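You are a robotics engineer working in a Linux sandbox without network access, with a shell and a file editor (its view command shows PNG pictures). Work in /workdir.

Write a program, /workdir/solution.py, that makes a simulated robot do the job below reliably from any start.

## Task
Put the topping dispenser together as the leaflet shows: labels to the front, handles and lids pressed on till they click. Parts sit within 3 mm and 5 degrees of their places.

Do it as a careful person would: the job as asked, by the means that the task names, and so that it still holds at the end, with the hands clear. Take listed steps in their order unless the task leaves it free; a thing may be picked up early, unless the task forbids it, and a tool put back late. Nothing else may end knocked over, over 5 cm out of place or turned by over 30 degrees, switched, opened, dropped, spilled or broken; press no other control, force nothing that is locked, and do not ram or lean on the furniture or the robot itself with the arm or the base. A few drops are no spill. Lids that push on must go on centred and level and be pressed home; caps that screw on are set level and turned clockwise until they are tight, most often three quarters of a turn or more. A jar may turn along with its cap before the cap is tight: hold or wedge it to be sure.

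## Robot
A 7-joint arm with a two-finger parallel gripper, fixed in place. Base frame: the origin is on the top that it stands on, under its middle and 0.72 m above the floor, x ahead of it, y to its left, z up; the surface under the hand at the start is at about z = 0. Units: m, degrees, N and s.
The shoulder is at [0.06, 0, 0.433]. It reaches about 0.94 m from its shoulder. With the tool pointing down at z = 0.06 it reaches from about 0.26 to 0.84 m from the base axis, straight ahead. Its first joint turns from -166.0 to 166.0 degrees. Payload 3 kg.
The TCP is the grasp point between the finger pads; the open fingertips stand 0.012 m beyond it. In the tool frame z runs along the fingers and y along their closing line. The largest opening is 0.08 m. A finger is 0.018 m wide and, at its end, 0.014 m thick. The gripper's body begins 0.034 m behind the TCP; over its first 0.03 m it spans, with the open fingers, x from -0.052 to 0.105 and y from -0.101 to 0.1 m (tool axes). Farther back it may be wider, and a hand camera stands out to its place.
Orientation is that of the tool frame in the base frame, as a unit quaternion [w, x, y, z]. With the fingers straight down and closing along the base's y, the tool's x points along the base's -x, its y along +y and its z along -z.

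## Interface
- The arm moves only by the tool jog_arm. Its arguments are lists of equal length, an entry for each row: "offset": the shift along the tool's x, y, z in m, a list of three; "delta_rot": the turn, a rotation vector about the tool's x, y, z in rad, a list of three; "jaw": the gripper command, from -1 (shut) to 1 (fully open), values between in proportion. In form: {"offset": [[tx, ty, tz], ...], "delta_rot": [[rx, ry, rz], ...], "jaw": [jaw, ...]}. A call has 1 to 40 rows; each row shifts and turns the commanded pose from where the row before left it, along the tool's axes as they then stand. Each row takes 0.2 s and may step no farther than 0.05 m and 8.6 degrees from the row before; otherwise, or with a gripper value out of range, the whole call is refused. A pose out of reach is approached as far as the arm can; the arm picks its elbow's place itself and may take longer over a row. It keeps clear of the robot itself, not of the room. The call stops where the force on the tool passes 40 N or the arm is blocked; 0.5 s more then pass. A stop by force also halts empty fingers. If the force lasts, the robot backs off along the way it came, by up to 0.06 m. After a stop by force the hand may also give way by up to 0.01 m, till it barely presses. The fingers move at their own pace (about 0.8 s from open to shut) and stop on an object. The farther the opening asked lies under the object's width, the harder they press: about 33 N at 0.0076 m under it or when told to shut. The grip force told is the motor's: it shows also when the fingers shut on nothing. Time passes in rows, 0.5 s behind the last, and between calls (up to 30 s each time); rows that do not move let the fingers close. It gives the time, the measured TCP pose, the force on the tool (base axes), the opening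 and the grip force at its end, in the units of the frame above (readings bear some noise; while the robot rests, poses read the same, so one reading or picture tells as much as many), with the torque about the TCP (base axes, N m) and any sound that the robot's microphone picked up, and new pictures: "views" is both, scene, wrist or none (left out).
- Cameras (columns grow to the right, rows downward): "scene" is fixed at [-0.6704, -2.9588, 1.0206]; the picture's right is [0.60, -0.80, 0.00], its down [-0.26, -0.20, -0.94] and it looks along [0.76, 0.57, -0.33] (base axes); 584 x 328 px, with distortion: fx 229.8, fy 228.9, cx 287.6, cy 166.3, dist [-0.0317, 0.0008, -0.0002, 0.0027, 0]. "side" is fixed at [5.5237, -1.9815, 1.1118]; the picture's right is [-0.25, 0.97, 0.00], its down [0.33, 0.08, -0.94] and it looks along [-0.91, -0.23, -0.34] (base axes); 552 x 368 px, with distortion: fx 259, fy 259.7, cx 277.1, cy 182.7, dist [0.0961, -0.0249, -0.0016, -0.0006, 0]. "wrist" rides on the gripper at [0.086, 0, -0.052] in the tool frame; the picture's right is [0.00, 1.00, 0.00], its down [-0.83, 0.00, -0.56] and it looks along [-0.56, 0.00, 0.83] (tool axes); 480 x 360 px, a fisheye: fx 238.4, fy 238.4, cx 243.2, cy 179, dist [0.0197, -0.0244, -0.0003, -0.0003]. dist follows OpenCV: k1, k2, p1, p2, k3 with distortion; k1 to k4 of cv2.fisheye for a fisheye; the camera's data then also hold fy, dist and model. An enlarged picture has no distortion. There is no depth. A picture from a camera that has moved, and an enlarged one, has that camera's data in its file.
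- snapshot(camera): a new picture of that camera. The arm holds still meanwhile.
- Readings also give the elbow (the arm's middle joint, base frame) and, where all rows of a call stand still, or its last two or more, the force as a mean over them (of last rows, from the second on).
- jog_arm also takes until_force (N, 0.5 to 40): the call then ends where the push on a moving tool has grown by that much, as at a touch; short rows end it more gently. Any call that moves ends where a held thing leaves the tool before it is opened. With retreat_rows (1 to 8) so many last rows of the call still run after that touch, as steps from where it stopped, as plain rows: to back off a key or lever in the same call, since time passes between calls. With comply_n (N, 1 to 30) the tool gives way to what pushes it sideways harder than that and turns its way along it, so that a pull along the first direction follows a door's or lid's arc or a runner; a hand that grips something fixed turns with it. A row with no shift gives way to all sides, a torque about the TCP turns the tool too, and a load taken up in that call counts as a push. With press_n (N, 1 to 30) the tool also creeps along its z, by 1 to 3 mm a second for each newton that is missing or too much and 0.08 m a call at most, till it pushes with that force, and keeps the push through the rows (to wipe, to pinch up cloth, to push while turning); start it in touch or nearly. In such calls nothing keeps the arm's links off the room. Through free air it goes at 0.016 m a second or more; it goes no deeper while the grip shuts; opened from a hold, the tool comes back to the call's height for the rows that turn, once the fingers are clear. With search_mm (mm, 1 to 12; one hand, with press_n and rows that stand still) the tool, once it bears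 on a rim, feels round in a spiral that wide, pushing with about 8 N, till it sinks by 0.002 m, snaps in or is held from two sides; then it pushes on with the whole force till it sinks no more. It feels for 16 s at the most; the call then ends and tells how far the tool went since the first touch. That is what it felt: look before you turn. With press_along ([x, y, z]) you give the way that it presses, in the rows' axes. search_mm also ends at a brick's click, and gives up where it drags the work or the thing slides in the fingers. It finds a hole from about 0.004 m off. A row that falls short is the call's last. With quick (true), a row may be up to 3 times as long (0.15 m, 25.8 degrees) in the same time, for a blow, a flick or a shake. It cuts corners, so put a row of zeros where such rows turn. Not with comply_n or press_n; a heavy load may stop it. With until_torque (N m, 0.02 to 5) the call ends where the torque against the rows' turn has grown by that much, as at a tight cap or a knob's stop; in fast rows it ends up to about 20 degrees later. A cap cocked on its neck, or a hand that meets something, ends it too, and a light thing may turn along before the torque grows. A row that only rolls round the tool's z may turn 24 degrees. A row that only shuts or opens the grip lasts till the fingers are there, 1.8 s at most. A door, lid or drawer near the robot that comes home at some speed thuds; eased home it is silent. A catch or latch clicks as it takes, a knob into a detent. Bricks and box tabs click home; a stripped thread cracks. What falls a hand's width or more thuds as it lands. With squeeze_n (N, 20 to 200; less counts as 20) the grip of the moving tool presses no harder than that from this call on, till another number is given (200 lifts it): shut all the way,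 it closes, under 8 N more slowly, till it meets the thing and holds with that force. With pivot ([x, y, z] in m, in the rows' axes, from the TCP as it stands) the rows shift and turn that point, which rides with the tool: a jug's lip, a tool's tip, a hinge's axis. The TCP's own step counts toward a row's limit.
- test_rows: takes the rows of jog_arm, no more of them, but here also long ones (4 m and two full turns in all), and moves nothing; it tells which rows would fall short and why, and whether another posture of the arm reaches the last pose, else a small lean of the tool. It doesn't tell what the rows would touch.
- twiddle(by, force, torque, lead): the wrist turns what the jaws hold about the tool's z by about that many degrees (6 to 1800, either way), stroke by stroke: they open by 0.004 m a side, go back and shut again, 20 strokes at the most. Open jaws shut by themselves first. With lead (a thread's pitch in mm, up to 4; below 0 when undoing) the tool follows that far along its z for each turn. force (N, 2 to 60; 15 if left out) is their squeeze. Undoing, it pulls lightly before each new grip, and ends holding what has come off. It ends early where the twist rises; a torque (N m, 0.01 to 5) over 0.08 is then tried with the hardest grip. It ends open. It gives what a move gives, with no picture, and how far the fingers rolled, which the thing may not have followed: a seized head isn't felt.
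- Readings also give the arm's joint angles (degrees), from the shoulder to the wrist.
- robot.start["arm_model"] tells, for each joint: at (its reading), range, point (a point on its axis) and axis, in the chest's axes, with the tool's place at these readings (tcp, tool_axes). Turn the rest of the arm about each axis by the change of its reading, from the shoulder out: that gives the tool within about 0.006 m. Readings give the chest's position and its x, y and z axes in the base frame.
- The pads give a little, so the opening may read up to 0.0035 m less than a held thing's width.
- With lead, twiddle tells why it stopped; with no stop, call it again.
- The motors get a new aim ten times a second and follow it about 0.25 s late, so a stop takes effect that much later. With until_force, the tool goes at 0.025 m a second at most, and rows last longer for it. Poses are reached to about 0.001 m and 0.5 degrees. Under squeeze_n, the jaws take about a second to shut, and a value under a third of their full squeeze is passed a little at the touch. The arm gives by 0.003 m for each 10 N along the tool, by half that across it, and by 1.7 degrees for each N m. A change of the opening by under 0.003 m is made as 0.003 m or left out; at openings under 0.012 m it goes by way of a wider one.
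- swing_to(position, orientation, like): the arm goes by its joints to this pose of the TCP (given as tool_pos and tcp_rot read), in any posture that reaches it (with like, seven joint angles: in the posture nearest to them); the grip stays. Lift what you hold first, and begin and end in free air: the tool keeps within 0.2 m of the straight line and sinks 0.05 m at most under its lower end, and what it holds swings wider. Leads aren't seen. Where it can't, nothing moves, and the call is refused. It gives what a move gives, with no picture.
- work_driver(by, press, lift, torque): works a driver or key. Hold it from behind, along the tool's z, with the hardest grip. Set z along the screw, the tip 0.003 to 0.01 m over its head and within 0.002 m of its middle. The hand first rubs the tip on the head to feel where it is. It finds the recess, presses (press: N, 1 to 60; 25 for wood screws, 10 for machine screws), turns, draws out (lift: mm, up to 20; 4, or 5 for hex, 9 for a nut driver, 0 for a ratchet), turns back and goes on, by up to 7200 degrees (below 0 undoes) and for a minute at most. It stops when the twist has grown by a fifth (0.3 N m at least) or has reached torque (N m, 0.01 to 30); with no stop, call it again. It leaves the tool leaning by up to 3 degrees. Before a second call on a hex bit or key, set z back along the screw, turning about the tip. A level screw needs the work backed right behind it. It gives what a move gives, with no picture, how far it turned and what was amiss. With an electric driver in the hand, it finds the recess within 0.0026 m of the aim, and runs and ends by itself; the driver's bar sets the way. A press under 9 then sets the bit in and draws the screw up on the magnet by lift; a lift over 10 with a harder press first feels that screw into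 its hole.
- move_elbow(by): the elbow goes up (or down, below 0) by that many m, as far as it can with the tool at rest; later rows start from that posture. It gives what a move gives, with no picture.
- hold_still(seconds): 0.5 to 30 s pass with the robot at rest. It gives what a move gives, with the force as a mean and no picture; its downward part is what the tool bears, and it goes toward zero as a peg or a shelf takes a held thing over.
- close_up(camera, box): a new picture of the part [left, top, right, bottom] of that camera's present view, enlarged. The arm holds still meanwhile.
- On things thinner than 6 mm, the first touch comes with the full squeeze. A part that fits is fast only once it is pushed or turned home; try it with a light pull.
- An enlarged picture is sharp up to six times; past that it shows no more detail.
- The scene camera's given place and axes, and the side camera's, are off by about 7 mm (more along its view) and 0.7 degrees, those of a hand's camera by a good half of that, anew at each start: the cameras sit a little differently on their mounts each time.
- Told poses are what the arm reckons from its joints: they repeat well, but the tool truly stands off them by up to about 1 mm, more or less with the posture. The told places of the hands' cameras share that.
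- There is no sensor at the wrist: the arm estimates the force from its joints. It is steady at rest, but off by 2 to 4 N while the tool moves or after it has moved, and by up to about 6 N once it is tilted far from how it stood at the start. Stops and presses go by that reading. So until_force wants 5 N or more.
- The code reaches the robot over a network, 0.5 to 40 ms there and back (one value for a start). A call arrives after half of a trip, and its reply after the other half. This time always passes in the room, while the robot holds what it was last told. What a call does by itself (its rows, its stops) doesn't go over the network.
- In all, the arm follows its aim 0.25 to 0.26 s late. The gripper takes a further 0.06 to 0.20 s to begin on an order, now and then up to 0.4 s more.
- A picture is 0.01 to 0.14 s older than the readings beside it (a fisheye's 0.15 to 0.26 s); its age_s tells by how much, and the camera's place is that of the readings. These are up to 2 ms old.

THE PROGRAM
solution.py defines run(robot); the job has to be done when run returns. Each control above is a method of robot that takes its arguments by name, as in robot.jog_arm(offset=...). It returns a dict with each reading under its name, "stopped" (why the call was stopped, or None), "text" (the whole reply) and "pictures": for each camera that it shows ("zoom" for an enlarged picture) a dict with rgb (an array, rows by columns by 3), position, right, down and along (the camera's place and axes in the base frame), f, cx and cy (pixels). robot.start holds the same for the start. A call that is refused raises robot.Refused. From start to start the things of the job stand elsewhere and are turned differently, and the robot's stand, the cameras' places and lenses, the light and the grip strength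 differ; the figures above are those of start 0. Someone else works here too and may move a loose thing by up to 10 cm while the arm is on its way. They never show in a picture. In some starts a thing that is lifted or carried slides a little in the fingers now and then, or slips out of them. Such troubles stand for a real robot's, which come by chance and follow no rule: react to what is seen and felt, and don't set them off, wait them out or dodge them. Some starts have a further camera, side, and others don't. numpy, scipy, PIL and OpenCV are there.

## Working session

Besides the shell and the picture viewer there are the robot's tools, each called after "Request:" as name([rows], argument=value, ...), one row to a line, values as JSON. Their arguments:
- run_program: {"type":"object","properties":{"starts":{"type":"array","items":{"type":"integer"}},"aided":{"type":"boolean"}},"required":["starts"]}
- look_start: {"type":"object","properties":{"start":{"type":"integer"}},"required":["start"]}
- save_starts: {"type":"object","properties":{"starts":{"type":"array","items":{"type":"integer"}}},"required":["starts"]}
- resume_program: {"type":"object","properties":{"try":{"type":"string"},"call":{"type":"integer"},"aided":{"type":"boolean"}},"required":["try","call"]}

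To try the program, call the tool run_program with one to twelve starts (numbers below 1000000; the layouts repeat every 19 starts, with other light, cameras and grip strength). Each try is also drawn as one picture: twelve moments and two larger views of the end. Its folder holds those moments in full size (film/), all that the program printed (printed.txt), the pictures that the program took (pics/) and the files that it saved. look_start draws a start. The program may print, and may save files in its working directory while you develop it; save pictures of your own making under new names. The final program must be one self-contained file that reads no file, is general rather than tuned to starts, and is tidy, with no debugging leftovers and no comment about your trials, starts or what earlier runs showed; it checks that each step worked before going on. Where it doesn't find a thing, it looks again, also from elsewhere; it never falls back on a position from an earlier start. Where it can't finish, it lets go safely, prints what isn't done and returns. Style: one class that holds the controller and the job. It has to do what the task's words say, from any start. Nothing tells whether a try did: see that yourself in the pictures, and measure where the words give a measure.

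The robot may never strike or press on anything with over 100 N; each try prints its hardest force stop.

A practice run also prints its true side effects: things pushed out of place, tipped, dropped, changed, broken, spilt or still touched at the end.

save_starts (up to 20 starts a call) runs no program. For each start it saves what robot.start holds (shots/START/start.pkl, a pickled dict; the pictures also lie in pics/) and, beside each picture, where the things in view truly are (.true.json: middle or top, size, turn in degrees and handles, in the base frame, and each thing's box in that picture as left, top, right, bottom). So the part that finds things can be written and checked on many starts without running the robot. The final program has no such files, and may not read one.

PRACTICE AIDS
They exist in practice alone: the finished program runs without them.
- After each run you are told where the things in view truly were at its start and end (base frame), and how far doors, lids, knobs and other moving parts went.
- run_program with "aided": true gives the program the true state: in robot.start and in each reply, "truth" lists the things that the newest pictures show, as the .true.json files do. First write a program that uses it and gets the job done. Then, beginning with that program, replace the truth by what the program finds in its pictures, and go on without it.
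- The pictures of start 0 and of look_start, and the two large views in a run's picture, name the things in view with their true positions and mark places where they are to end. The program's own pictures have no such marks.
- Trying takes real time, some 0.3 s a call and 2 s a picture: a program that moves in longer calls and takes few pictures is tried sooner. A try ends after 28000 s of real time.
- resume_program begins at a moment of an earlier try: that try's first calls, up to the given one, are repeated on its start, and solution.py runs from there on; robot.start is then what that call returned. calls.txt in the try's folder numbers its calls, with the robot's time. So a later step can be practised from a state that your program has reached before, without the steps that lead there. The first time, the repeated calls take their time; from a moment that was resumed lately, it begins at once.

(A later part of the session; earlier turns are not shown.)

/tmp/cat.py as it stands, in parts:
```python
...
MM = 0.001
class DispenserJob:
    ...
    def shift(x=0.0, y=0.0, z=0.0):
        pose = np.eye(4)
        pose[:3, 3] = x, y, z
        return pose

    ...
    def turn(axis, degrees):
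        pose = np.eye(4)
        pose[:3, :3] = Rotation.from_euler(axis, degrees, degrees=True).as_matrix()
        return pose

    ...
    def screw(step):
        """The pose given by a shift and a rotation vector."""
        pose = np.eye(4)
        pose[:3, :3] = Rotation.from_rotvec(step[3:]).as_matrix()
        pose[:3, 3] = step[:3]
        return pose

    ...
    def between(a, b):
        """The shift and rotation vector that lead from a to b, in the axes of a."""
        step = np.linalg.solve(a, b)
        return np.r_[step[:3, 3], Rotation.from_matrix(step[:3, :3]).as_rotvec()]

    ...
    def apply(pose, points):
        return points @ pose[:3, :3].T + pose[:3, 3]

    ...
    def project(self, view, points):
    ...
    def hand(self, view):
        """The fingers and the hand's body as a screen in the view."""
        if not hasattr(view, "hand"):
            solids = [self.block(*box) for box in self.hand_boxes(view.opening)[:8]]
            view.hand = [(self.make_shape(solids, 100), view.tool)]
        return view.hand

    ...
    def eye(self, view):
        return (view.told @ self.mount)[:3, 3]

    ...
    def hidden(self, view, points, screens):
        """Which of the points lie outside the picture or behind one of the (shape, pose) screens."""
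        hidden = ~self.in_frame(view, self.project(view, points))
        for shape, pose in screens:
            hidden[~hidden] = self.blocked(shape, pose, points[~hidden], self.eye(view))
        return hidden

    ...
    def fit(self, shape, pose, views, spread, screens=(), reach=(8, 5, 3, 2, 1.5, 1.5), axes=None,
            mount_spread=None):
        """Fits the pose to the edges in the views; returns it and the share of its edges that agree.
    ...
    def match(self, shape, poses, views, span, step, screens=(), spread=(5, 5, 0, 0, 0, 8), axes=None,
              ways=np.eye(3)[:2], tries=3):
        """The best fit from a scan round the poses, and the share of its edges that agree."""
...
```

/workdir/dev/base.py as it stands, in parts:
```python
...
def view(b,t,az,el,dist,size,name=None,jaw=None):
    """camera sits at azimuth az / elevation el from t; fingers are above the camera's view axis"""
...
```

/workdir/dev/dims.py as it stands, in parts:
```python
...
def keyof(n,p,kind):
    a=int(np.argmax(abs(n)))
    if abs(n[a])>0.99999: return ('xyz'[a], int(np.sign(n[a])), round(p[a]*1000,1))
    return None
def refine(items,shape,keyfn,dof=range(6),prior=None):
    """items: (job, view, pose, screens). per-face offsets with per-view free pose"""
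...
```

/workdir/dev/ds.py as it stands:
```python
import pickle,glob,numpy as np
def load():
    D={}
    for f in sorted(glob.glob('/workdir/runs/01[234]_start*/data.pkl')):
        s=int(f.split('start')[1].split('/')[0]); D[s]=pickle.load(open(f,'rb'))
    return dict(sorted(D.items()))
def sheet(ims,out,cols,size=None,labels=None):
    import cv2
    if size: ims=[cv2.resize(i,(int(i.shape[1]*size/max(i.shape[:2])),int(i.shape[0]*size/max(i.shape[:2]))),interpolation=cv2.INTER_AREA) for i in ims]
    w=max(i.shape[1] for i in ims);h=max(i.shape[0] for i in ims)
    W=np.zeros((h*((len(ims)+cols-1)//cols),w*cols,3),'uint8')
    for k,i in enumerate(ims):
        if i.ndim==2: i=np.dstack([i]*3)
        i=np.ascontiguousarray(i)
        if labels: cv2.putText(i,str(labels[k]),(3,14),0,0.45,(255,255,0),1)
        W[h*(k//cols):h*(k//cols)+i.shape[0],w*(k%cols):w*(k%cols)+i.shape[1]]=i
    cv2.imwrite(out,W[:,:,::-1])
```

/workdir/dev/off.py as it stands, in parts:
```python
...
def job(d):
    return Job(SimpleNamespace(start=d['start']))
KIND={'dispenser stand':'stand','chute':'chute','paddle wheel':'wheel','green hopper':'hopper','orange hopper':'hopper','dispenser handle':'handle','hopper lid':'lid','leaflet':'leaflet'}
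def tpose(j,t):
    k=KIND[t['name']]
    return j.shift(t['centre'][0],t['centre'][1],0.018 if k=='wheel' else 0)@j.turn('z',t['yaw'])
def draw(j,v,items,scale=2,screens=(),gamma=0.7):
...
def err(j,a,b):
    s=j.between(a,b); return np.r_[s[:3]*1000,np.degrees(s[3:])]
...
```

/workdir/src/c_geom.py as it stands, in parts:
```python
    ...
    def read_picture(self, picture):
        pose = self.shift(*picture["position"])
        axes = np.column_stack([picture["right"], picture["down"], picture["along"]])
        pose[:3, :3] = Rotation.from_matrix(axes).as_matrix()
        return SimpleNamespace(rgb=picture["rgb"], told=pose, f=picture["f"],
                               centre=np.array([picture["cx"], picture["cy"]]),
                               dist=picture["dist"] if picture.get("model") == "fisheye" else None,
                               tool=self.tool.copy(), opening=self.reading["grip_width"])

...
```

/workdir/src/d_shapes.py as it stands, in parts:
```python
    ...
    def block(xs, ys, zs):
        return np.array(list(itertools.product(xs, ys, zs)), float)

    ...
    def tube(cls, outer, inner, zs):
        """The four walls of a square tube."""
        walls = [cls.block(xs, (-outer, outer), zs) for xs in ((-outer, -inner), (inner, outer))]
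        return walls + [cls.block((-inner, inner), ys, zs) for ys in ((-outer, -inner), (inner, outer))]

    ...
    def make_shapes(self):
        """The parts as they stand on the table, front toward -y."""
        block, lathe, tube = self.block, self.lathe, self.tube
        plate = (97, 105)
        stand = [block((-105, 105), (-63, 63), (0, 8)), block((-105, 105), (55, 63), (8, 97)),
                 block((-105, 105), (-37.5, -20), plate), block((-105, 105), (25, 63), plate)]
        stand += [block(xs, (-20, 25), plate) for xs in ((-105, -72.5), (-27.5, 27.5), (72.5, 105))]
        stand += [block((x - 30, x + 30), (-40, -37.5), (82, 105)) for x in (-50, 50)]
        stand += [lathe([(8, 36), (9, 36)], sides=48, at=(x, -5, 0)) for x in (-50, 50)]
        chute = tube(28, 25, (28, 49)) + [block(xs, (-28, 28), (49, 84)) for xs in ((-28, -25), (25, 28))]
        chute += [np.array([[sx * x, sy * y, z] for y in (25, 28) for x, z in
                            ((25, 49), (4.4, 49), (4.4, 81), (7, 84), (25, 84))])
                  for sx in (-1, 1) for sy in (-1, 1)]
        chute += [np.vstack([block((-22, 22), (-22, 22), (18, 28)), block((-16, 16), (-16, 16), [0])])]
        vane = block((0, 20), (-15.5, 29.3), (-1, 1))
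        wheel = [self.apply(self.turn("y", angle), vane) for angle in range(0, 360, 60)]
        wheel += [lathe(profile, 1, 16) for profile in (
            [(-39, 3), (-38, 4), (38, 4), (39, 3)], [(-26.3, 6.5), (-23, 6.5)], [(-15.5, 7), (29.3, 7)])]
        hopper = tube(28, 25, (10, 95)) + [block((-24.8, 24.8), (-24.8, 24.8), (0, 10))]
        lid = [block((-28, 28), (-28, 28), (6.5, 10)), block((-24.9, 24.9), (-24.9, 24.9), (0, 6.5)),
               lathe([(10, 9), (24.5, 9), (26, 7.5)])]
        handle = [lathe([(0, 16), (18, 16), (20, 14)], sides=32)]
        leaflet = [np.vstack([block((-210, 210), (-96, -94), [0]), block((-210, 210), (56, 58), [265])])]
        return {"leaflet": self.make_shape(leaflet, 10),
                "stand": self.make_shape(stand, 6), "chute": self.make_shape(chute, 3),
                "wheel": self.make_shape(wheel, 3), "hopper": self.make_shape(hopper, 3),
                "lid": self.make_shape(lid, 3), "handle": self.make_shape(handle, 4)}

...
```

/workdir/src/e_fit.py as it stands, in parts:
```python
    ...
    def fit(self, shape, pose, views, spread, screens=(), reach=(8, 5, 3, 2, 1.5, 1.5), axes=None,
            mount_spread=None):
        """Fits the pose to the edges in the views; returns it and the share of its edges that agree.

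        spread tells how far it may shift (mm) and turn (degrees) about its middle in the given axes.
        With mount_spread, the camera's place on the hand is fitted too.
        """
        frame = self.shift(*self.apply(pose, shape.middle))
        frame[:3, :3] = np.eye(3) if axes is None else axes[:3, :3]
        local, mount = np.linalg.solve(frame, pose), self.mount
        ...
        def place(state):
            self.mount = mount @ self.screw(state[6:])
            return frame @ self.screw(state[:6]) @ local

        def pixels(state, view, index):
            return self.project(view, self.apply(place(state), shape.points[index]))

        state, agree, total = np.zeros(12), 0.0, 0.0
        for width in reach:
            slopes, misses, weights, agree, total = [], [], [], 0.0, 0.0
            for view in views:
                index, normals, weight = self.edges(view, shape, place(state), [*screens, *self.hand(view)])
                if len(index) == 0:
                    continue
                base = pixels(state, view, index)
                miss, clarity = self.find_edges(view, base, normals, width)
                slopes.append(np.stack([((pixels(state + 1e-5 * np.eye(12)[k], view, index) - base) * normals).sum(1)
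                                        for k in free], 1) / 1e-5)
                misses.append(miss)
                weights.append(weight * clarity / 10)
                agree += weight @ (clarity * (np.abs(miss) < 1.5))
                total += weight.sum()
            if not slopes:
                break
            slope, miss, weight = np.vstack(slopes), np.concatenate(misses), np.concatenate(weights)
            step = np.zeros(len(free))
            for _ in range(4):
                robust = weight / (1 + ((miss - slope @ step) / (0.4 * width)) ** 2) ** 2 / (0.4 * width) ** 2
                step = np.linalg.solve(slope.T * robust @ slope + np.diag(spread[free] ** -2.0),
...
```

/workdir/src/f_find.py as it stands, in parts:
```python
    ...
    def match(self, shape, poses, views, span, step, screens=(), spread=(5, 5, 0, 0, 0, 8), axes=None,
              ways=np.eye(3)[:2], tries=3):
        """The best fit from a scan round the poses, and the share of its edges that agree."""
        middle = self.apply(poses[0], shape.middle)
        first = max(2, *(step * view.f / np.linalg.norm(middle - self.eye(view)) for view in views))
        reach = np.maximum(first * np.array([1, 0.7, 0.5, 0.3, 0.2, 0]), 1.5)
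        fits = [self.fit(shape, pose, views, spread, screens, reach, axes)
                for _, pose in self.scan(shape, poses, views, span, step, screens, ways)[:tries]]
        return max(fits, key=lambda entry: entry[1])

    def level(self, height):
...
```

```bash
cd /workdir/dev; cat > t6.py <<'EOF'
from off import *
import pickle,collections
D=load(); M=pickle.load(open('mounts.pkl','rb')); ims=[]
print({k:v for k,v in D[4]['start']['pictures']['wrist'].items() if k!='rgb'})
for s in (4,7,15):
    d=D[s]; j=job(d); S=j.shapes; V=d['wide']+[j.wide]; j.mount=M[s]
    it=[(S[KIND[t['name']]],tpose(j,t)) for t in d['truth'] if t['name'] in KIND]
    for i,v in enumerate(V):
        out=[]
        for t in d['truth']:
            if t['name'] not in('hopper lid','dispenser handle','paddle wheel'): continue
            k=KIND[t['name']]; P=tpose(j,t)
            if j.hidden(v,P[None,:3,3],j.hand(v))[0]: continue
            Q,a=j.fit(S[k],P,[v],[10,10,0,0,0,5],reach=(3,2,2,1.5,1.5))
            p,q=j.project(v,P[:3,3]),j.project(v,Q[:3,3]); out.append('%s%s'%(p.round().astype(int),(q-p).round(1)))
        print(s,i,*out)
    if s==7: sheet([draw(j,v,it,scale=2) for v in V[:2]+V[4:]],'../pics/a.png',2)
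EOF
python3 t6.py
```

```text
{'position': array([0.13, 0.38, 0.42]), 'right': array([ 0.,  1., -0.]), 'down': array([0.83, 0.  , 0.56]), 'along': array([ 0.56, -0.  , -0.83]), 'f': 238.4, 'cx': 243.2, 'cy': 179.0, 'fy': 238.4, 'dist': array([ 0.02, -0.02, -0.  , -0.  ]), 'model': 'fisheye', 'age_s': 0.245}
4 0 [ 99 110][-0.8 -0.4] [189 234][-0.5 -1.2] [151 113][-1.3 -0.3] [229 255][-0.1 -0.9] [97 55][-1.1  0.8] [166 174][-1.  -0.5]
4 1 [205 175][-1.  -1.3] [357 214][-1.  -1.5] [258 141][-1.  -1.2] [391 206][-0.5 -1.9] [156 131][-1.2 -0.7] [307 181][-0.8 -0.9]
4 2 [338 156][-1.6 -2. ] [443 104][-1.3 -1.8] [353 100][-1.3 -1.4] [453  82][-1.5 -1.8] [271 153][-1.  -1.3] [402 105][-1.4 -1.4]
4 3 [410  72][-1.2  0.5] [386  24][-1.7 -1.7] [370 103][-1.5 -1.8] [410   6][-1.7 -1.4]
4 4 [113 220][-1.3 -0.5] [265 225][-1.1 -1.5] [137 183][-1.6 -0.4] [313 205][-0.9 -1.8] [ 67 193][1.4 0.9] [199 205][-1.9 -0.7]
7 0 [122  91][-1.1  0. ] [213 243][-0.7 -0.7] [173 113][-1.3  0. ] [103  68][-0.6 -0.3] [177 190][-1.1  0. ] [251 259][-0.5 -0.6]
7 1 [218 141][-1.2 -0.7] [378 206][-1.1 -1.2] [279 127][-1.5 -0.2] [177 136][-1.4 -0. ] [325 186][-1.4 -0.8] [406 196][-1.1 -1.5]
7 2 [332 121][-1.9 -0.7] [451  86][-1.8 -1.2] [361  78][-1.7 -0.3] [295 143][-1.4 -0.6] [416  99][-1.7 -0.7] [458  66][-2. -1.]
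7 3 [390  48][-2.1 -0.6] [377   4][-0.9 -1.3] [380  83][-1.7 -1.1]
7 4 [185  56][-1.4 -0.9] [438 106][-1.7 -2.1] [274   9][-1.1 -0.6] [129  72][-1.3 -0.7] [365  86][-1.5 -1.1] [466  90][-1.7 -2.1]
15 0 [100  98][ 0.3 -2.5] [177 208][-1.1 -1.9] [138 158][-0.8 -1.6] [104  52][ 0.8 -2.7] [160 172][-1.2 -1.3] [233 281][-2.3 -0.7]
15 1 [195 162][-0.3 -1.2] [334 197][-1.   0.5] [271 185][-0.7  0. ] [160 122][-0.4 -2. ] [299 181][-1.   0.7] [401 222][-1.2  1.4]
15 2 [324 149][-0.4  0.3] [424 101][0.3 2. ] [383 124][0.1 0.9] [268 139][-0.2 -0.2] [397 107][0.5 2. ] [466  88][0.4 2.5]
15 3 [398  72][0.8 1.5] [411  27][1.5 1.6] [361  93][0.7 0.8] [408   9][1.8 1.8]
15 4 [239 110][ 0.4 -0.7] [424 122][0.2 1.8] [349 117][0.3 0.9] [167  67][ 0.3 -2. ] [382 106][0.4 1.7]
```

```bash
cd /workdir/dev; cat > t7.py <<'EOF'
from off import *
import pickle,collections
from scipy.optimize import least_squares
D=load(); M=pickle.load(open('mounts.pkl','rb')); A=[]; M2={}
for s,d in D.items():
    j=job(d); S=j.shapes; j.mount=M[s]; r=[]
    for V in (d['wide']+[j.wide], d['stand']+[v for t,v in d['look']]):
        obs=[]; j.mount=M[s]
        for v in V:
            for t in d['truth']:
                if t['name'] not in('hopper lid','dispenser handle','paddle wheel','dispenser stand'): continue
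                k=KIND[t['name']]; P=tpose(j,t); c=j.apply(P,S[k].corners)
                if j.hidden(v,c,j.hand(v)).mean()>(0.5 if k=='stand' else 0): continue
                Q,a=j.fit(S[k],P,[v],[10,10,0,0,0,5],reach=(3,2,2,1.5,1.5) if v.dist is not None else (8,5,3,2,1.5,1.5))
                if a<0.65: continue
                pts=S[k].middle[None] if k!='stand' else np.array([[0,0,0.105]])
                obs.append((v,j.apply(P,pts),j.project(v,j.apply(Q,pts)),np.linalg.norm(j.eye(v)-P[:3,3])/v.f*1000))
        def f(x):
            j.mount=j.screw(x); return np.r_[np.concatenate([((j.project(v,p)-q)*w).ravel() for v,p,q,w in obs]),(x-j.between(np.eye(4),M[s]))[:3]*1000/3]
        o=least_squares(f,j.between(np.eye(4),M[s]),loss='soft_l1',x_scale=1e-3); r.append((o.x,np.sqrt(np.mean(o.fun**2)),len(obs)))
    u=lambda x:np.r_[x[:3]*1000,np.degrees(x[3:])]
    print(s,u(r[0][0]),'%.2f %d'%r[0][1:],u(r[1][0]),'%.2f %d'%r[1][1:],u(r[1][0]-j.between(np.eye(4),M[s])))
    A.append(u(r[0][0]-r[1][0])); M2[s]=j.screw(r[1][0])
print(np.mean(A,0),np.std(A,0)); pickle.dump(M2,open('mounts_true.pkl','wb'))
EOF
python3 t7.py
```

```text
0 [ 5.04  4.38 11.57  0.35 -0.01  0.47] 0.68 30 [ 5.99  3.   12.54  0.37 -0.32  0.  ] 0.44 13 [ 0.3   0.79  1.01  0.16 -0.02 -0.66]
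1 [ 2.39  3.   -3.66 -0.31 -0.04 -0.4 ] 0.77 26 [ 1.27  2.81 -3.31 -0.15 -0.09 -0.39] 0.52 16 [ 0.6  -0.05  0.29 -0.04 -0.09 -0.63]
2 [ 2.32 -2.13  2.14 -0.31  0.04 -0.3 ] 0.66 31 [ 2.75 -2.51  1.81 -0.21 -0.13 -0.34] 0.59 13 [ 1.62 -0.58  1.32 -0.15 -0.29 -0.15]
3 [ 0.38  1.81  2.28 -0.2  -0.11 -0.33] 0.96 29 [-0.87 -0.74  2.97 -0.33 -0.09 -0.5 ] 0.78 20 [-0.1  -0.92  1.36 -0.3  -0.04 -0.45]
4 [ 2.17  0.21 -2.37 -0.14 -0.42 -0.04] 0.73 22 [ 0.79 -1.72 -1.56 -0.23 -0.48 -0.23] 0.75 16 [-0.5  -1.36  0.47 -0.31  0.09  0.1 ]
5 [ 2.54 -0.14  0.47 -0.26 -0.03  0.51] 0.71 29 [ 3.01  0.83  1.63 -0.07 -0.27  0.36] 0.50 19 [ 0.28 -0.7   2.6  -0.13 -0.02 -0.47]
6 [  4.83   0.55 -12.12   0.01  -0.06   0.06] 0.62 32 [  3.58  -1.19 -10.    -0.13  -0.09   0.28] 0.86 14 [ 0.05 -1.08  1.67 -0.16  0.13  0.39]
7 [ 0.51  1.21 -0.32 -0.34  0.19 -0.48] 0.65 26 [ 0.99 -1.95  0.86 -0.58 -0.08 -0.62] 0.52 15 [ 0.01 -1.01  0.56 -0.16  0.05  0.11]
8 [  1.25   2.81 -11.56  -0.38   0.36   0.17] 0.79 30 [  0.11   3.93 -11.87  -0.08   0.32  -0.63] 0.69 13 [ 2.    0.48  0.73  0.18 -0.39 -0.35]
9 [ 1.65 -4.09 -0.46  0.35  0.29  0.36] 0.85 31 [ 2.83 -2.97  0.37  0.63 -0.03  0.65] 0.86 16 [ 0.36  0.08  1.65  0.11 -0.07  0.11]
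10 [ 4.52 -0.09  4.02  0.25 -0.27  0.17] 0.64 28 [ 2.78 -0.59  5.86  0.29 -0.25  0.22] 0.57 21 [ 0.6  -0.41  2.74 -0.04 -0.07 -0.09]
11 [ 2.4   1.98  1.17  0.16 -0.3   0.26] 0.61 23 [ 0.35 -0.19  1.2   0.07 -0.28  0.12] 0.52 12 [ 0.51 -0.66  0.19 -0.18 -0.08 -0.45]
12 [ 1.14  6.15  6.88 -0.33 -0.12  0.57] 0.87 28 [-1.11  4.4   7.75 -0.39  0.07  0.48] 0.57 16 [-1.   -1.17  1.28 -0.26  0.19 -0.23]
13 [-6.57 -1.01  4.76  0.06  0.45  0.18] 0.60 30 [-7.11 -1.23  6.16  0.15  0.43  0.09] 0.52 12 [-1.57  0.08  2.43  0.1   0.28 -0.19]
14 [ 0.29  4.53 -8.15 -0.29  0.08  0.14] 0.78 27 [-0.41  0.79 -8.52 -0.51  0.01  0.12] 0.84 14 [ 0.04 -1.54 -0.11 -0.3  -0.11  0.01]
15 [-0.03 -1.67 -2.13 -0.02 -0.1  -0.04] 0.55 29 [ 0.04 -1.39 -1.27  0.17 -0.23 -0.07] 0.47 14 [-0.38  0.27  1.83  0.04  0.11 -0.77]
16 [-0.51  2.77  2.94  0.44  0.23 -0.16] 1.36 26 [-2.41  4.14  3.26  0.81  0.28 -0.34] 0.88 13 [-0.64  1.44  0.42  0.24  0.2  -0.52]
17 [-0.18 -3.34  2.51  0.04  0.34  0.04] 0.66 31 [-1.41 -2.76  3.14  0.27  0.33 -0.25] 0.39 13 [-1.06  0.43  0.89  0.1   0.2  -0.47]
18 [ 1.36 -1.15  6.42 -0.01 -0.06 -0.46] 0.76 30 [ 0.89 -0.99  8.13  0.   -0.12 -0.26] 0.89 14 [-0.35 -0.41  1.85 -0.03  0.25  0.01]
[ 0.71  0.74 -0.78 -0.05  0.08  0.11] [1.01 1.5  0.7  0.18 0.13 0.24]
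```

```bash
cd /workdir && python3 - <<'EOF'
s=open('src/d_shapes.py').read()
s=s.replace("plate = (97, 105)","plate = (97.3, 104.5)").replace("(-40, -37.5), (82, 105)","(-39.7, -37.5), (82.3, 104.5)").replace("(55, 63), (8, 97)","(55, 63), (8, 97.3)").replace("(-63, 63), (0, 8)","(-63, 63), (0.8, 8)").replace("(-37.5, -20), plate","(-37.5, -19.8), plate").replace("(25, 63), plate","(25.1, 63), plate").replace("block(xs, (-20, 25), plate)","block(xs, (-19.8, 25.1), plate)")
open('src/d_shapes.py','w').write(s)
s=open('src/e_fit.py').read()
s=s.replace('''                weights.append(weight * clarity / 10)
''','''                pixel = np.linalg.norm(frame[:3, 3] - self.eye(view)) / view.f / MM
                weights.append(weight * clarity * (0.1 if mount_spread is None else min(1, 300 * pixel ** 2 / weight.sum())))
''')
open('src/e_fit.py','w').write(s)
EOF
cd dev; cat > cal.py <<'EOF'
from off import *
import pickle
D=load(); M={}; T=pickle.load(open('mounts_true.pkl','rb')); A=[]
for s,d in D.items():
    j=job(d); S=j.shapes
    t=[t for t in d['truth'] if 'stand' in t['name']][0]; P=tpose(j,t)
    Q,sc=j.fit(S['stand'],P,d['stand'],[10,10,0,0,0,5],reach=(20,14,10,8,5,3,2,1.5,1.5,1.5),mount_spread=[8,8,8,1,1,1])
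    e0=err(j,P,Q)[[0,1,5]]
    Q,sc=j.fit(S['stand'],Q,d['stand'][:4]+d['wide']+[j.wide],[10,10,0,0,0,5],reach=(3,3,2,2,1.5,1.5,1.5),mount_spread=[8,8,8,1,1,1])
    M[s]=j.mount; print(s,e0,err(j,P,Q)[[0,1,5]],round(sc,2),err(j,T[s],j.mount)); A.append(np.r_[err(j,P,Q)[[0,1,5]],err(j,T[s],j.mount)])
print(np.mean(A,0),np.std(A,0))
pickle.dump(M,open('mounts.pkl','wb'))
EOF
python3 cal.py
```

```text
0 [ 0.28  0.17 -0.14] [ 0.33  0.29 -0.16] 0.81 [-2.29 -1.91 -0.6  -0.38  0.42  0.57]
1 [ 0.35  0.35 -0.22] [0.27 0.6  0.04] 0.79 [-1.9  -2.64  0.16 -0.48  0.37  0.03]
2 [0.7  0.12 0.89] [0.66 0.31 0.36] 0.81 [-0.88 -2.38  1.   -0.4   0.16  0.1 ]
3 [ 0.17  1.2  -0.78] [ 0.59  1.32 -0.34] 0.73 [ 0.32 -1.36  0.63 -0.16  0.09  0.15]
4 [ 0.71 -0.65  0.51] [ 1.02 -0.49 -0.32] 0.71 [-1.1  -0.71  1.2  -0.08  0.26  0.25]
5 [-0.25 -0.03 -0.51] [0.03 0.09 0.  ] 0.85 [-1.67 -1.6  -0.96 -0.28  0.3   0.16]
6 [0.55 0.93 0.29] [0.5  0.94 0.02] 0.87 [-2.02  0.43 -1.19  0.04  0.26 -0.07]
7 [-0.26  0.53  0.46] [ 0.05  0.65 -0.01] 0.78 [-1.62  0.66  0.15  0.07  0.29  0.37]
8 [0.52 0.65 0.81] [0.57 0.34 0.36] 0.79 [-0.6  -2.6  -0.   -0.49  0.12  0.97]
9 [-1.05  0.57 -0.52] [-0.81  0.69 -0.49] 0.81 [-3.11 -2.57 -0.38 -0.56  0.61 -0.24]
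10 [-0.3  -0.57 -0.45] [-0.49 -0.56 -0.58] 0.77 [-1.16 -0.96 -1.35 -0.24  0.22  0.02]
11 [-0.56  0.38 -0.39] [-0.73  0.47 -0.18] 0.76 [-1.3  -2.12  1.37 -0.31  0.27  0.28]
12 [ 0.42  0.32 -0.25] [0.46 0.54 0.17] 0.81 [ 0.52 -1.39 -0.14 -0.18 -0.08  0.19]
13 [ 0.78 -0.15 -0.28] [ 0.62 -0.07 -0.15] 0.79 [-0.08 -0.02  0.17 -0.05  0.1   0.09]
14 [ 0.37  0.97 -0.06] [ 0.32  1.04 -0.14] 0.8 [-0.46 -0.89  1.02 -0.14  0.19  0.14]
15 [-0.25  0.24 -1.14] [-0.32  0.35 -0.59] 0.78 [-0.82 -1.58  0.59 -0.28  0.12  0.21]
16 [-0.46  1.21  0.07] [-0.45  1.29 -0.16] 0.8 [-1.83 -4.13  0.83 -0.72  0.28  0.38]
17 [ 0.11 -0.01 -0.37] [-0.03 -0.14 -0.23] 0.79 [-0.75 -1.75  0.22 -0.31  0.19  0.42]
18 [ 1.41  0.09 -0.  ] [1.65 0.16 0.04] 0.8 [-2.69 -0.58 -0.96 -0.17  0.34 -0.11]
[ 0.22  0.41 -0.12 -1.23 -1.48  0.09 -0.27  0.24  0.21] [0.6  0.51 0.26 0.94 1.14 0.81 0.2  0.14 0.26]
```

```bash
cd /workdir && sed -i 's/centre=np.array(\[picture\["cx"\], picture\["cy"\]\]),/centre=np.array([picture["cx"], picture["cy"]]) - 0.5,/' src/c_geom.py && cd dev && python3 - <<'EOF'
s=open('ds.py').read()
s=s.replace("    return dict(sorted(D.items()))","    for d in D.values():\n        for v in d['wide']+d['stand']+[v for t,v in d['look']]: v.centre=v.centre-0.5\n    return dict(sorted(D.items()))")
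open('ds.py','w').write(s)
EOF
python3 t7.py | tail -1; python3 cal.py | tail -8
```

```text
[ 0.79  0.9  -0.92  0.1  -0.05 -0.05] [0.94 1.58 0.79 0.18 0.11 0.13]
12 [ 0.41  0.31 -0.13] [0.47 0.49 0.16] 0.83 [ 1.07  0.62  0.96  0.16 -0.2   0.01]
13 [ 0.87 -0.14 -0.16] [ 0.79 -0.11 -0.1 ] 0.82 [ 0.2   1.69 -1.43  0.22 -0.02 -0.07]
14 [0.4  0.96 0.04] [ 0.36  1.01 -0.08] 0.83 [ 0.74  1.07  0.61  0.19 -0.04 -0.07]
15 [-0.24  0.26 -1.09] [-0.16  0.16 -0.56] 0.85 [ 0.5   0.08 -1.07  0.03 -0.13  0.14]
16 [-0.48  1.22  0.2 ] [-0.49  1.33 -0.11] 0.85 [-0.02 -1.88 -0.57 -0.33 -0.07  0.25]
17 [ 0.11 -0.   -0.37] [ 0.05 -0.15 -0.14] 0.84 [ 0.47  0.23 -0.81  0.03 -0.07  0.02]
18 [1.42 0.09 0.12] [1.71 0.14 0.01] 0.83 [-0.9   0.77 -0.47  0.09  0.06 -0.22]
[ 0.23  0.38 -0.09  0.16  0.3  -0.26  0.04 -0.02  0.  ] [0.61 0.52 0.28 0.6  0.88 0.8  0.16 0.09 0.14]
```

```bash
cd /workdir/dev; cat > t8.py <<'EOF'
from off import *
from dims import refine,keyof
import pickle,collections
D=load(); M=pickle.load(open('mounts.pkl','rb')); R=collections.defaultdict(list); I=collections.defaultdict(list); ims=collections.defaultdict(list)
rng=np.random.default_rng(0)
for s,d in D.items():
    j=job(d); S=j.shapes; j.mount=M[s]
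    for t,v in d['look']:
        k=KIND.get(t['name'])
        if k in (None,'stand','leaflet'): continue
        scr=[(S[KIND[u['name']]],tpose(j,u)) for u in d['truth'] if u['name'] in KIND and u['centre']!=t['centre'] and np.linalg.norm(np.array(u['centre'])-t['centre'])<0.3]
        P=tpose(j,t); per={'chute':90,'lid':90,'hopper':90,'wheel':360,'handle':6}[k]; t0=time.time()
        c=P[:3,3]+np.r_[rng.uniform(-.008,.008,2),0]
        Q,a=j.match(S[k],[j.shift(*c)@j.turn('z',y) for y in range(0,per,6)],[v],0.02,0.002,scr,spread=(5,5,0,0,0,8*(k!='handle')))
        e=err(j,P,Q); alt=0
        if k in('chute','wheel'):
            Q2,alt=j.fit(S[k],Q@j.turn('z',90 if k=='chute' else 180),[v],(5,5,0,0,0,8),scr,reach=(3,2,1.5))
            if k=='chute' and abs((e[5]+90)%180-90)>45: a,alt,Q=alt,a,Q2
        e=err(j,P,Q); e[5]=(e[5]+per/2)%per-per/2
        R[k].append([e[0],e[1],e[5],a,a-alt,time.time()-t0]); I[k].append((j,v,Q,scr))
        ims[k].append((a-alt if k=='chute' else a,s,draw(j,v,[(S[k],Q)],scale=1,screens=scr)))
for k in R:
    print(k,len(R[k])); print(np.percentile(R[k],[0,5,50,95,100],axis=0).T)
    refine(I[k],S[k],lambda n,p:(lambda q:q and (q[0],q[1]*int(np.sign(q[2]) or 1),abs(q[2])) if q and (q[0]=='x' or q[0]=='y' and k!='wheel') else q)(keyof(n,p,k)) or ('other',round(n[1 if k=='wheel' else 2],1),),dof=[0,1,5],prior=[.003,.003,.1])
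L=[x for k in ims for x in sorted(ims[k],key=lambda x:x[0])[:4]]
sheet([x[2] for x in L],'../pics/a.png',4,440,labels=['%d %.2f'%(x[1],x[0]) for x in L])
EOF
python3 t8.py | sed 's/np.float64//'
```

```text
lid 38
[[-1.16 -1.06  0.01  1.21  1.44]
 [-2.46 -1.11  0.04  1.02  2.13]
 [-0.81 -0.65 -0.12  0.42  0.58]
 [ 0.45  0.57  0.71  0.84  0.86]
 [ 0.45  0.57  0.71  0.84  0.86]
 [ 0.13  0.14  0.16  0.19  0.2 ]]
rms 0.5658926091143088
('other', (0.0)) out by 0.05 n 3330
('other', (0.7)) out by -0.42 n 3886
('x', 1, (24.9)) out by -0.52 n 82
('x', 1, (28.0)) out by -0.01 n 11305
('y', 1, (28.0)) out by -0.01 n 10915
('z', -1, (0.0)) out by -0.27 n 82
('z', -1, (6.5)) out by -0.98 n 4196
('z', 1, (10.0)) out by -0.41 n 17872
('z', 1, (26.0)) out by -0.63 n 1401
chute 38
[[-3.34 -1.13  0.05  1.24  1.32]
 [-1.34 -0.99  0.12  1.16  1.67]
 [-0.5  -0.45  0.01  0.49  0.52]
 [ 0.38  0.46  0.61  0.73  0.75]
 [ 0.02  0.05  0.11  0.18  0.21]
 [ 0.21  0.22  0.29  0.39  0.42]]
rms 0.5020109674798259
('other', (-0.3)) out by 0.10 n 284
('other', (0.7)) out by -0.17 n 2569
('x', -1, (25.0)) out by 0.05 n 8029
('x', -1, (4.4)) out by -0.02 n 4223
('x', 1, (22.0)) out by -0.20 n 844
('x', 1, (28.0)) out by -0.07 n 14724
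('y', -1, (25.0)) out by 0.04 n 9002
('y', 1, (22.0)) out by -0.23 n 617
('y', 1, (28.0)) out by -0.02 n 18617
('z', -1, (28.0)) out by 0.08 n 9268
('z', 1, (28.0)) out by 0.24 n 1252
('z', 1, (49.0)) out by -0.12 n 2014
('z', 1, (84.0)) out by -0.28 n 29590
hopper 38
[[-3.06 -1.42  0.04  1.23  1.5 ]
 [-2.87 -2.01  0.21  3.05  3.82]
 [-0.6  -0.5   0.11  0.42  3.32]
 [ 0.28  0.35  0.62  0.72  0.74]
 [ 0.28  0.35  0.62  0.72  0.74]
 [ 0.16  0.19  0.25  0.29  0.3 ]]
rms 0.4803895287776865
('x', -1, (25.0)) out by 0.02 n 7866
('x', 1, (24.8)) out by 0.27 n 1258
('x', 1, (28.0)) out by -0.01 n 15369
('y', -1, (25.0)) out by 0.02 n 7626
('y', 1, (24.8)) out by 0.31 n 623
('y', 1, (28.0)) out by -0.01 n 17562
('z', -1, (10.0)) out by -0.16 n 8172
('z', 1, (10.0)) out by -0.52 n 1857
('z', 1, (95.0)) out by -0.11 n 34102
wheel 38
[[-1.32 -1.24 -0.11  1.31  1.64]
 [-1.16 -0.71  0.04  1.07  1.11]
 [-0.61 -0.55  0.05  0.36  0.42]
 [ 0.7   0.71  0.81  0.87  0.89]
 [ 0.19  0.22  0.28  0.38  0.39]
 [ 0.41  0.44  0.52  0.62  0.64]]
rms 0.5738184699101581
('other', (-0.7)) out by -0.06 n 1349
('other', (0.0)) out by -0.02 n 51045
('other', (0.7)) out by 0.01 n 1116
('x', 1, (20.0)) out by 0.00 n 10108
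('y', -1, (-15.5)) out by 0.17 n 3092
('y', -1, (-26.3)) out by -0.19 n 1030
('y', -1, (-39.0)) out by -0.05 n 595
('y', 1, (-23.0)) out by -0.25 n 427
('y', 1, (29.3)) out by 0.19 n 4018
('y', 1, (39.0)) out by -0.09 n 457
('z', -1, (-1.0)) out by -0.84 n 5295
('z', 1, (1.0)) out by -0.58 n 7828
handle 38
[[-0.96 -0.61  0.26  1.23  1.7 ]
 [-1.48 -1.07 -0.13  0.58  0.82]
 [-3.   -3.   -0.    2.    3.  ]
 [ 0.73  0.75  0.82  0.88  0.9 ]
 [ 0.73  0.75  0.82  0.88  0.9 ]
 [ 0.05  0.06  0.06  0.07  0.07]]
rms 0.4419609997599204
('other', (-0.0)) out by 0.11 n 13792
('other', (0.7)) out by -0.08 n 11111
('z', -1, (0.0)) out by -0.19 n 4708
('z', 1, (20.0)) out by -0.15 n 3580
```

View /workdir/pics/a.png

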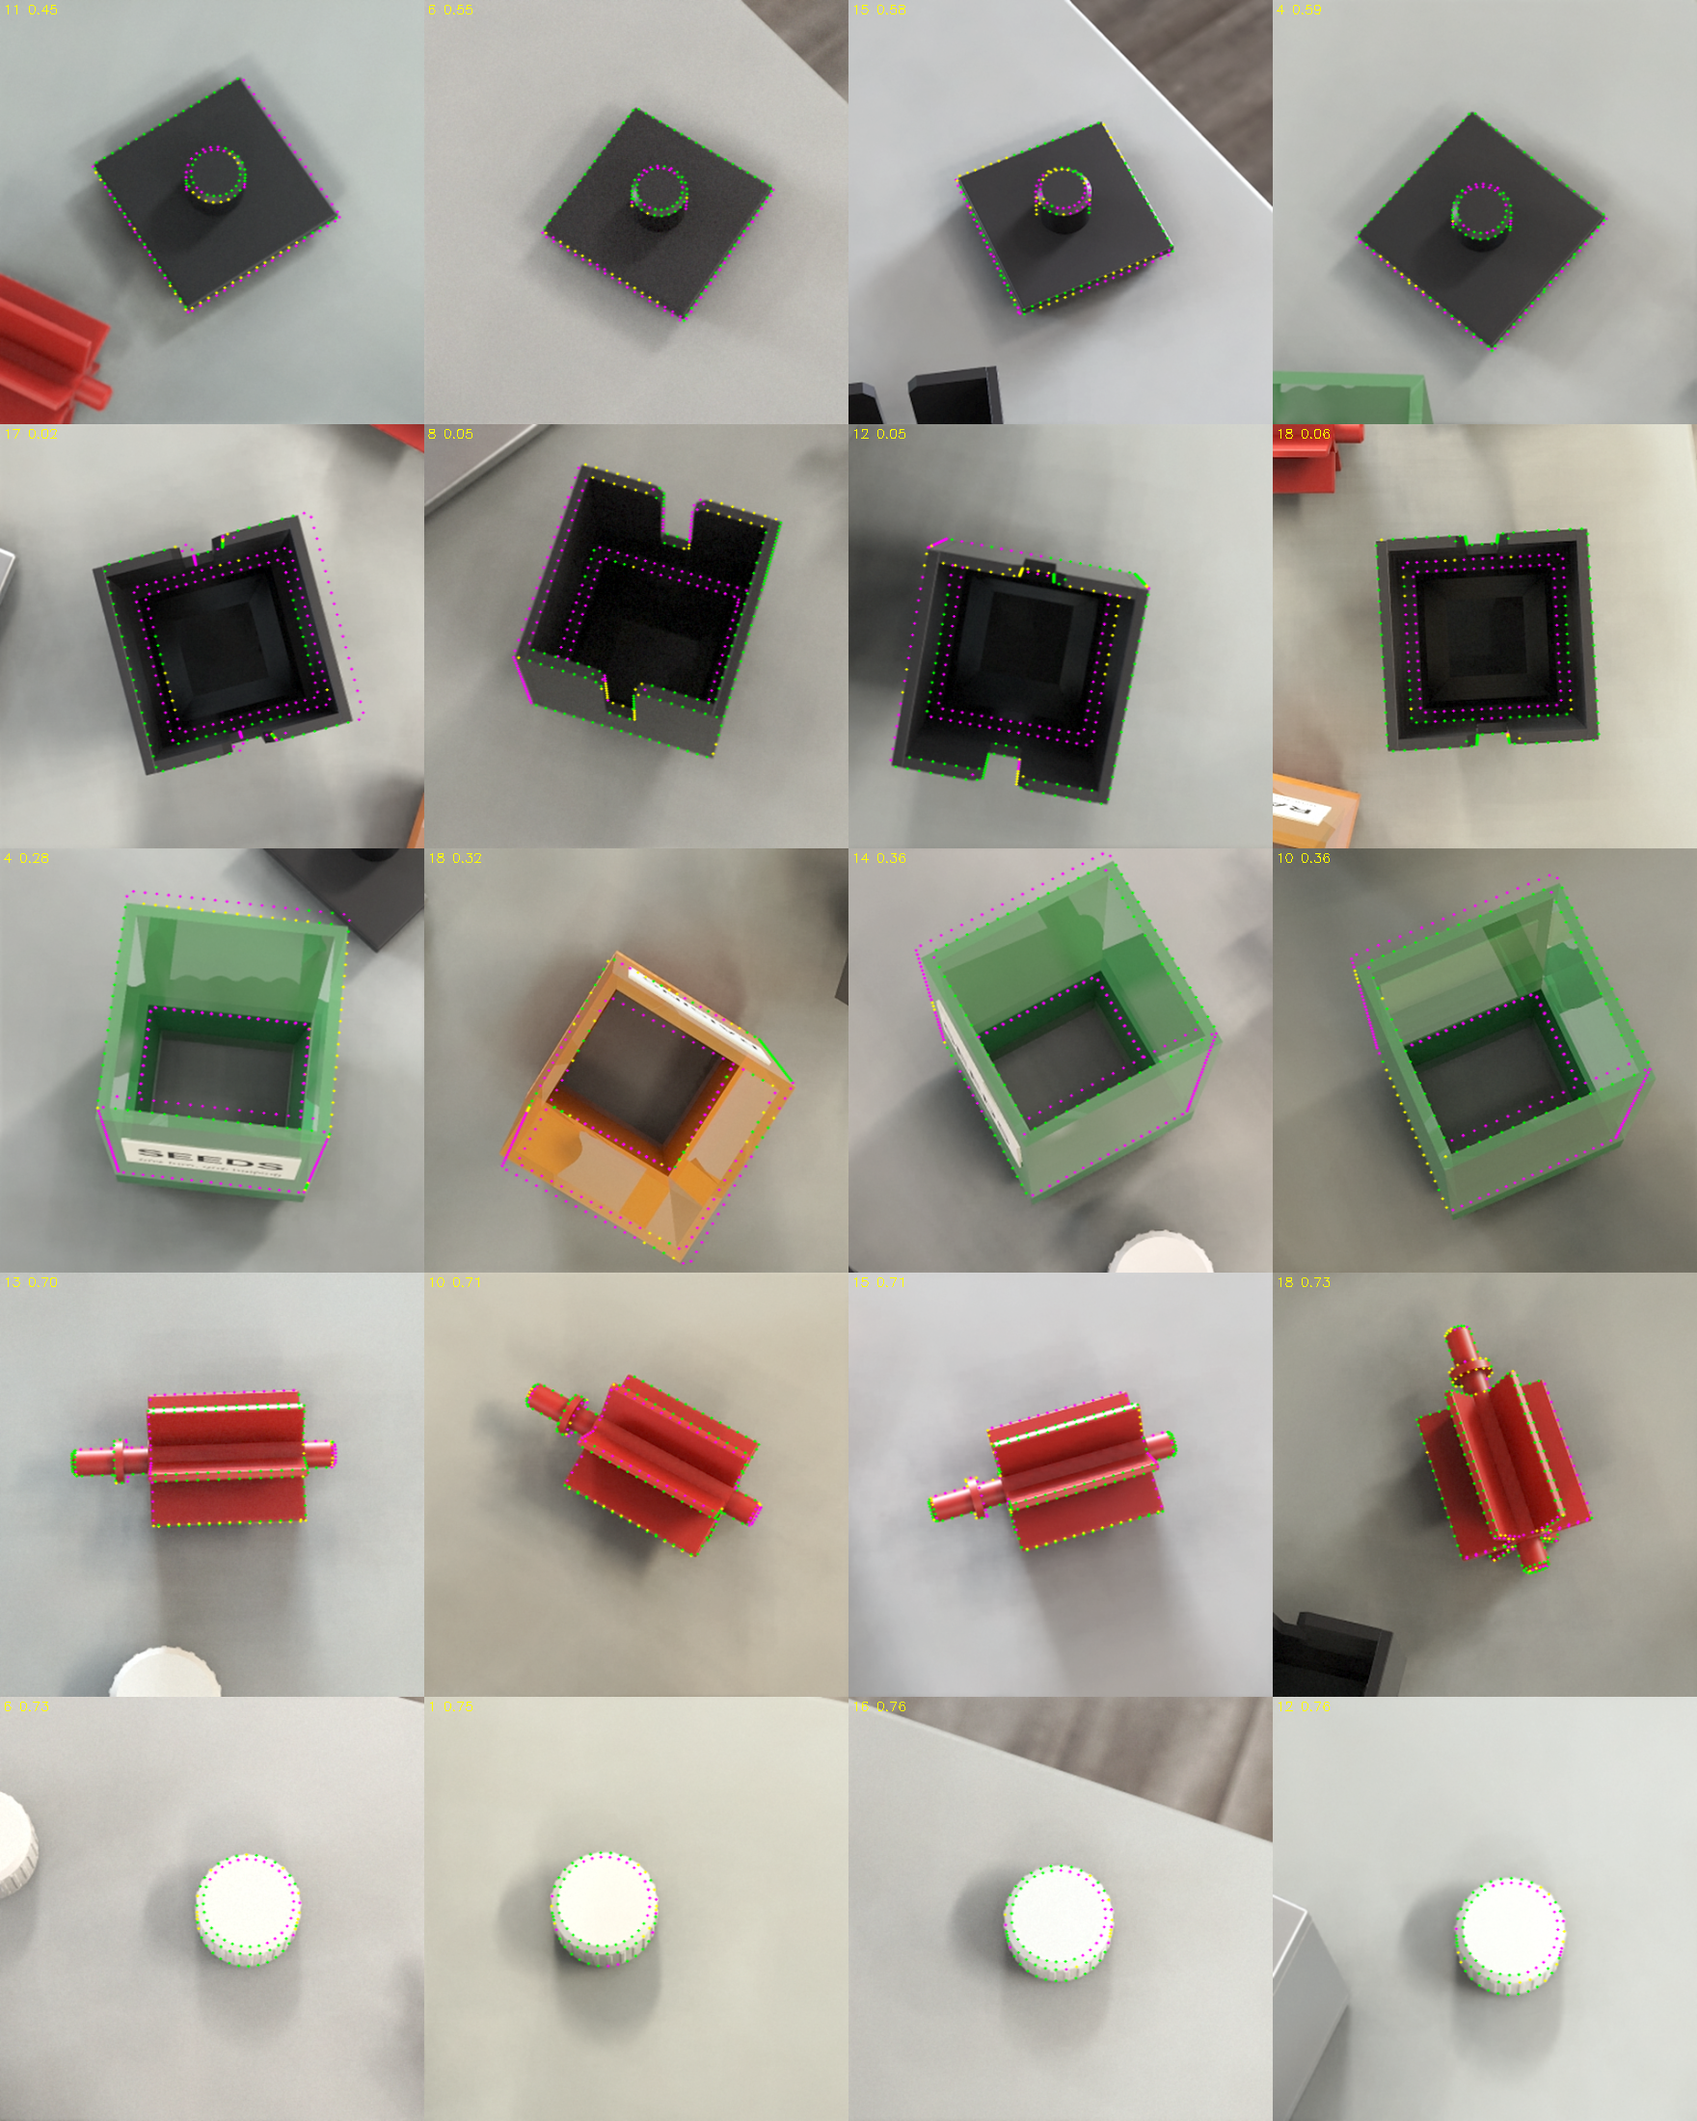

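```bash
cd /workdir && python3 - <<'EOF'
s=open('src/d_shapes.py').read()
s=s.replace("chute = tube(28, 25, (28, 49)) + [block(xs, (-28, 28), (49, 84)) for xs in ((-28, -25), (25, 28))]",
"chute = tube(28, 25, (29, 49)) + [block(xs, (-28, 28), (49, 83.8)) for xs in ((-28, -25), (25, 28))]")
s=s.replace("((25, 49), (4.4, 49), (4.4, 81), (7, 84), (25, 84))","((25, 49), (4.4, 49), (4.4, 80.8), (7.2, 83.8), (25, 83.8))")
s=s.replace("block((-16, 16), (-16, 16), [0])])]","block((-16, 16), (-16, 16), [0])]),\n                  block((-28, 28), (-28, 28), (28, 29))]")
s=s.replace("hopper = tube(28, 25, (10, 95)) + [block((-24.8, 24.8), (-24.8, 24.8), (0, 10))]","hopper = tube(28, 25, (11, 95)) + [block((-24.8, 24.8), (-24.8, 24.8), (0, 10)),\n                                           block((-28, 28), (-28, 28), (10, 11))]")
s=s.replace("vane = block((0, 20), (-15.5, 29.3), (-1, 1))","vane = block((0, 20), (-15.6, 29.5), (-0.8, 0.8))").replace("(-26.3, 6.5), (-23, 6.5)","(-26.1, 6.5), (-23.2, 6.5)").replace("(-15.5, 7), (29.3, 7)","(-15.6, 7), (29.5, 7)")
s=s.replace("(6.5, 10)), block((-24.9, 24.9), (-24.9, 24.9), (0, 6.5))","(7.2, 9.8)), block((-24.8, 24.8), (-24.8, 24.8), (0, 7.2))").replace("[(10, 9), (24.5, 9), (26, 7.5)]","[(9.8, 9), (23.8, 9), (25.7, 7.1)]")
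open('src/d_shapes.py','w').write(s)
s=open('src/e_fit.py').read()
s=s.replace("agree += weight @ (clarity * (np.abs(miss) < 1.5))","agree += weight @ (clarity / (1 + (miss / 1.4) ** 4))")
open('src/e_fit.py','w').write(s)
s=open('src/f_find.py').read()
s=s.replace('''ways=np.eye(3)[:2], tries=3):''','''ways=np.eye(3)[:2], tries=3, shakes=0):''')
s=s.replace('''        return max(fits, key=lambda entry: entry[1])
''','''        return self.shake(shape, *max(fits, key=lambda entry: entry[1]), views, spread, screens, axes, shakes)

    def shake(self, shape, pose, score, views, spread, screens=(), axes=None, count=12):
        """Fits anew from poses close by, since an edge is easily taken for its neighbour."""
        frame = self.shift(*self.apply(pose, shape.middle))
        frame[:3, :3] = np.eye(3) if axes is None else axes[:3, :3]
        sizes = np.minimum(spread, [3.2, 3.2, 3.2, 1.5, 1.5, 1.5]) * np.repeat([MM, np.radians(1)], 3)
        for index in range(count):
            shares = 2 * ((index + 1) * np.sqrt([2, 3, 5, 7, 11, 13]) % 1) - 1
            start = frame @ self.screw(sizes * shares) @ np.linalg.solve(frame, pose)
            other, agree = self.fit(shape, pose, views, spread, screens, (3, 2, 1.5, 1.5), axes, start=start)
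            if agree > score:
                pose, score = other, agree
        return pose, score
''')
open('src/f_find.py','w').write(s)
s=open('src/e_fit.py').read()
s=s.replace("mount_spread=None):","mount_spread=None, start=None):")
s=s.replace('''        for width in reach:
''','''        if start is not None:
            state[free] = self.between(frame, start @ np.linalg.inv(local))[free]
        for width in reach:
''')
open('src/e_fit.py','w').write(s)
EOF
cd dev; sed -i 's/spread=(5,5,0,0,0,8\*(k!=.handle.)))/spread=(5,5,0.3,0,0,8*(k!="handle")),shakes=12)/; s/^    refine(I/    0 and refine(I/' t8.py; python3 t8.py | sed 's/np.float64//'
```

```text
lid 38
[[-1.26 -1.03 -0.06  1.13  1.48]
 [-2.59 -1.06 -0.04  0.96  1.39]
 [-0.47 -0.42 -0.1   0.44  0.54]
 [ 0.61  0.64  0.75  0.83  0.83]
 [ 0.61  0.64  0.75  0.83  0.83]
 [ 0.22  0.26  0.34  0.41  0.41]]
chute 38
[[-1.55 -0.94  0.12  1.11  1.41]
 [-1.27 -0.85 -0.02  1.09  1.72]
 [-0.51 -0.47 -0.04  0.49  0.51]
 [ 0.77  0.81  0.88  0.96  0.98]
 [ 0.12  0.13  0.17  0.23  0.25]
 [ 0.33  0.38  0.49  0.71  0.76]]
hopper 38
[[-1.2  -0.9   0.14  1.23  1.35]
 [-1.24 -1.02  0.14  1.    1.11]
 [-0.6  -0.5   0.12  0.4   0.49]
 [ 0.73  0.78  0.85  0.93  0.94]
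 [ 0.73  0.78  0.85  0.93  0.94]
 [ 0.29  0.32  0.46  0.59  0.61]]
wheel 38
[[-1.29 -1.19 -0.16  1.37  1.57]
 [-1.25 -0.78  0.02  0.91  1.21]
 [-0.58 -0.52  0.12  0.51  0.91]
 [ 0.75  0.76  0.81  0.85  0.86]
 [ 0.26  0.27  0.33  0.38  0.41]
 [ 0.62  0.66  0.78  0.96  1.08]]
handle 38
[[-1.   -0.66  0.28  1.26  1.64]
 [-1.4  -1.09 -0.12  0.59  0.88]
 [-3.   -3.   -0.    2.    3.  ]
 [ 0.71  0.75  0.81  0.86  0.88]
 [ 0.71  0.75  0.81  0.86  0.88]
 [ 0.19  0.21  0.25  0.29  0.31]]
```

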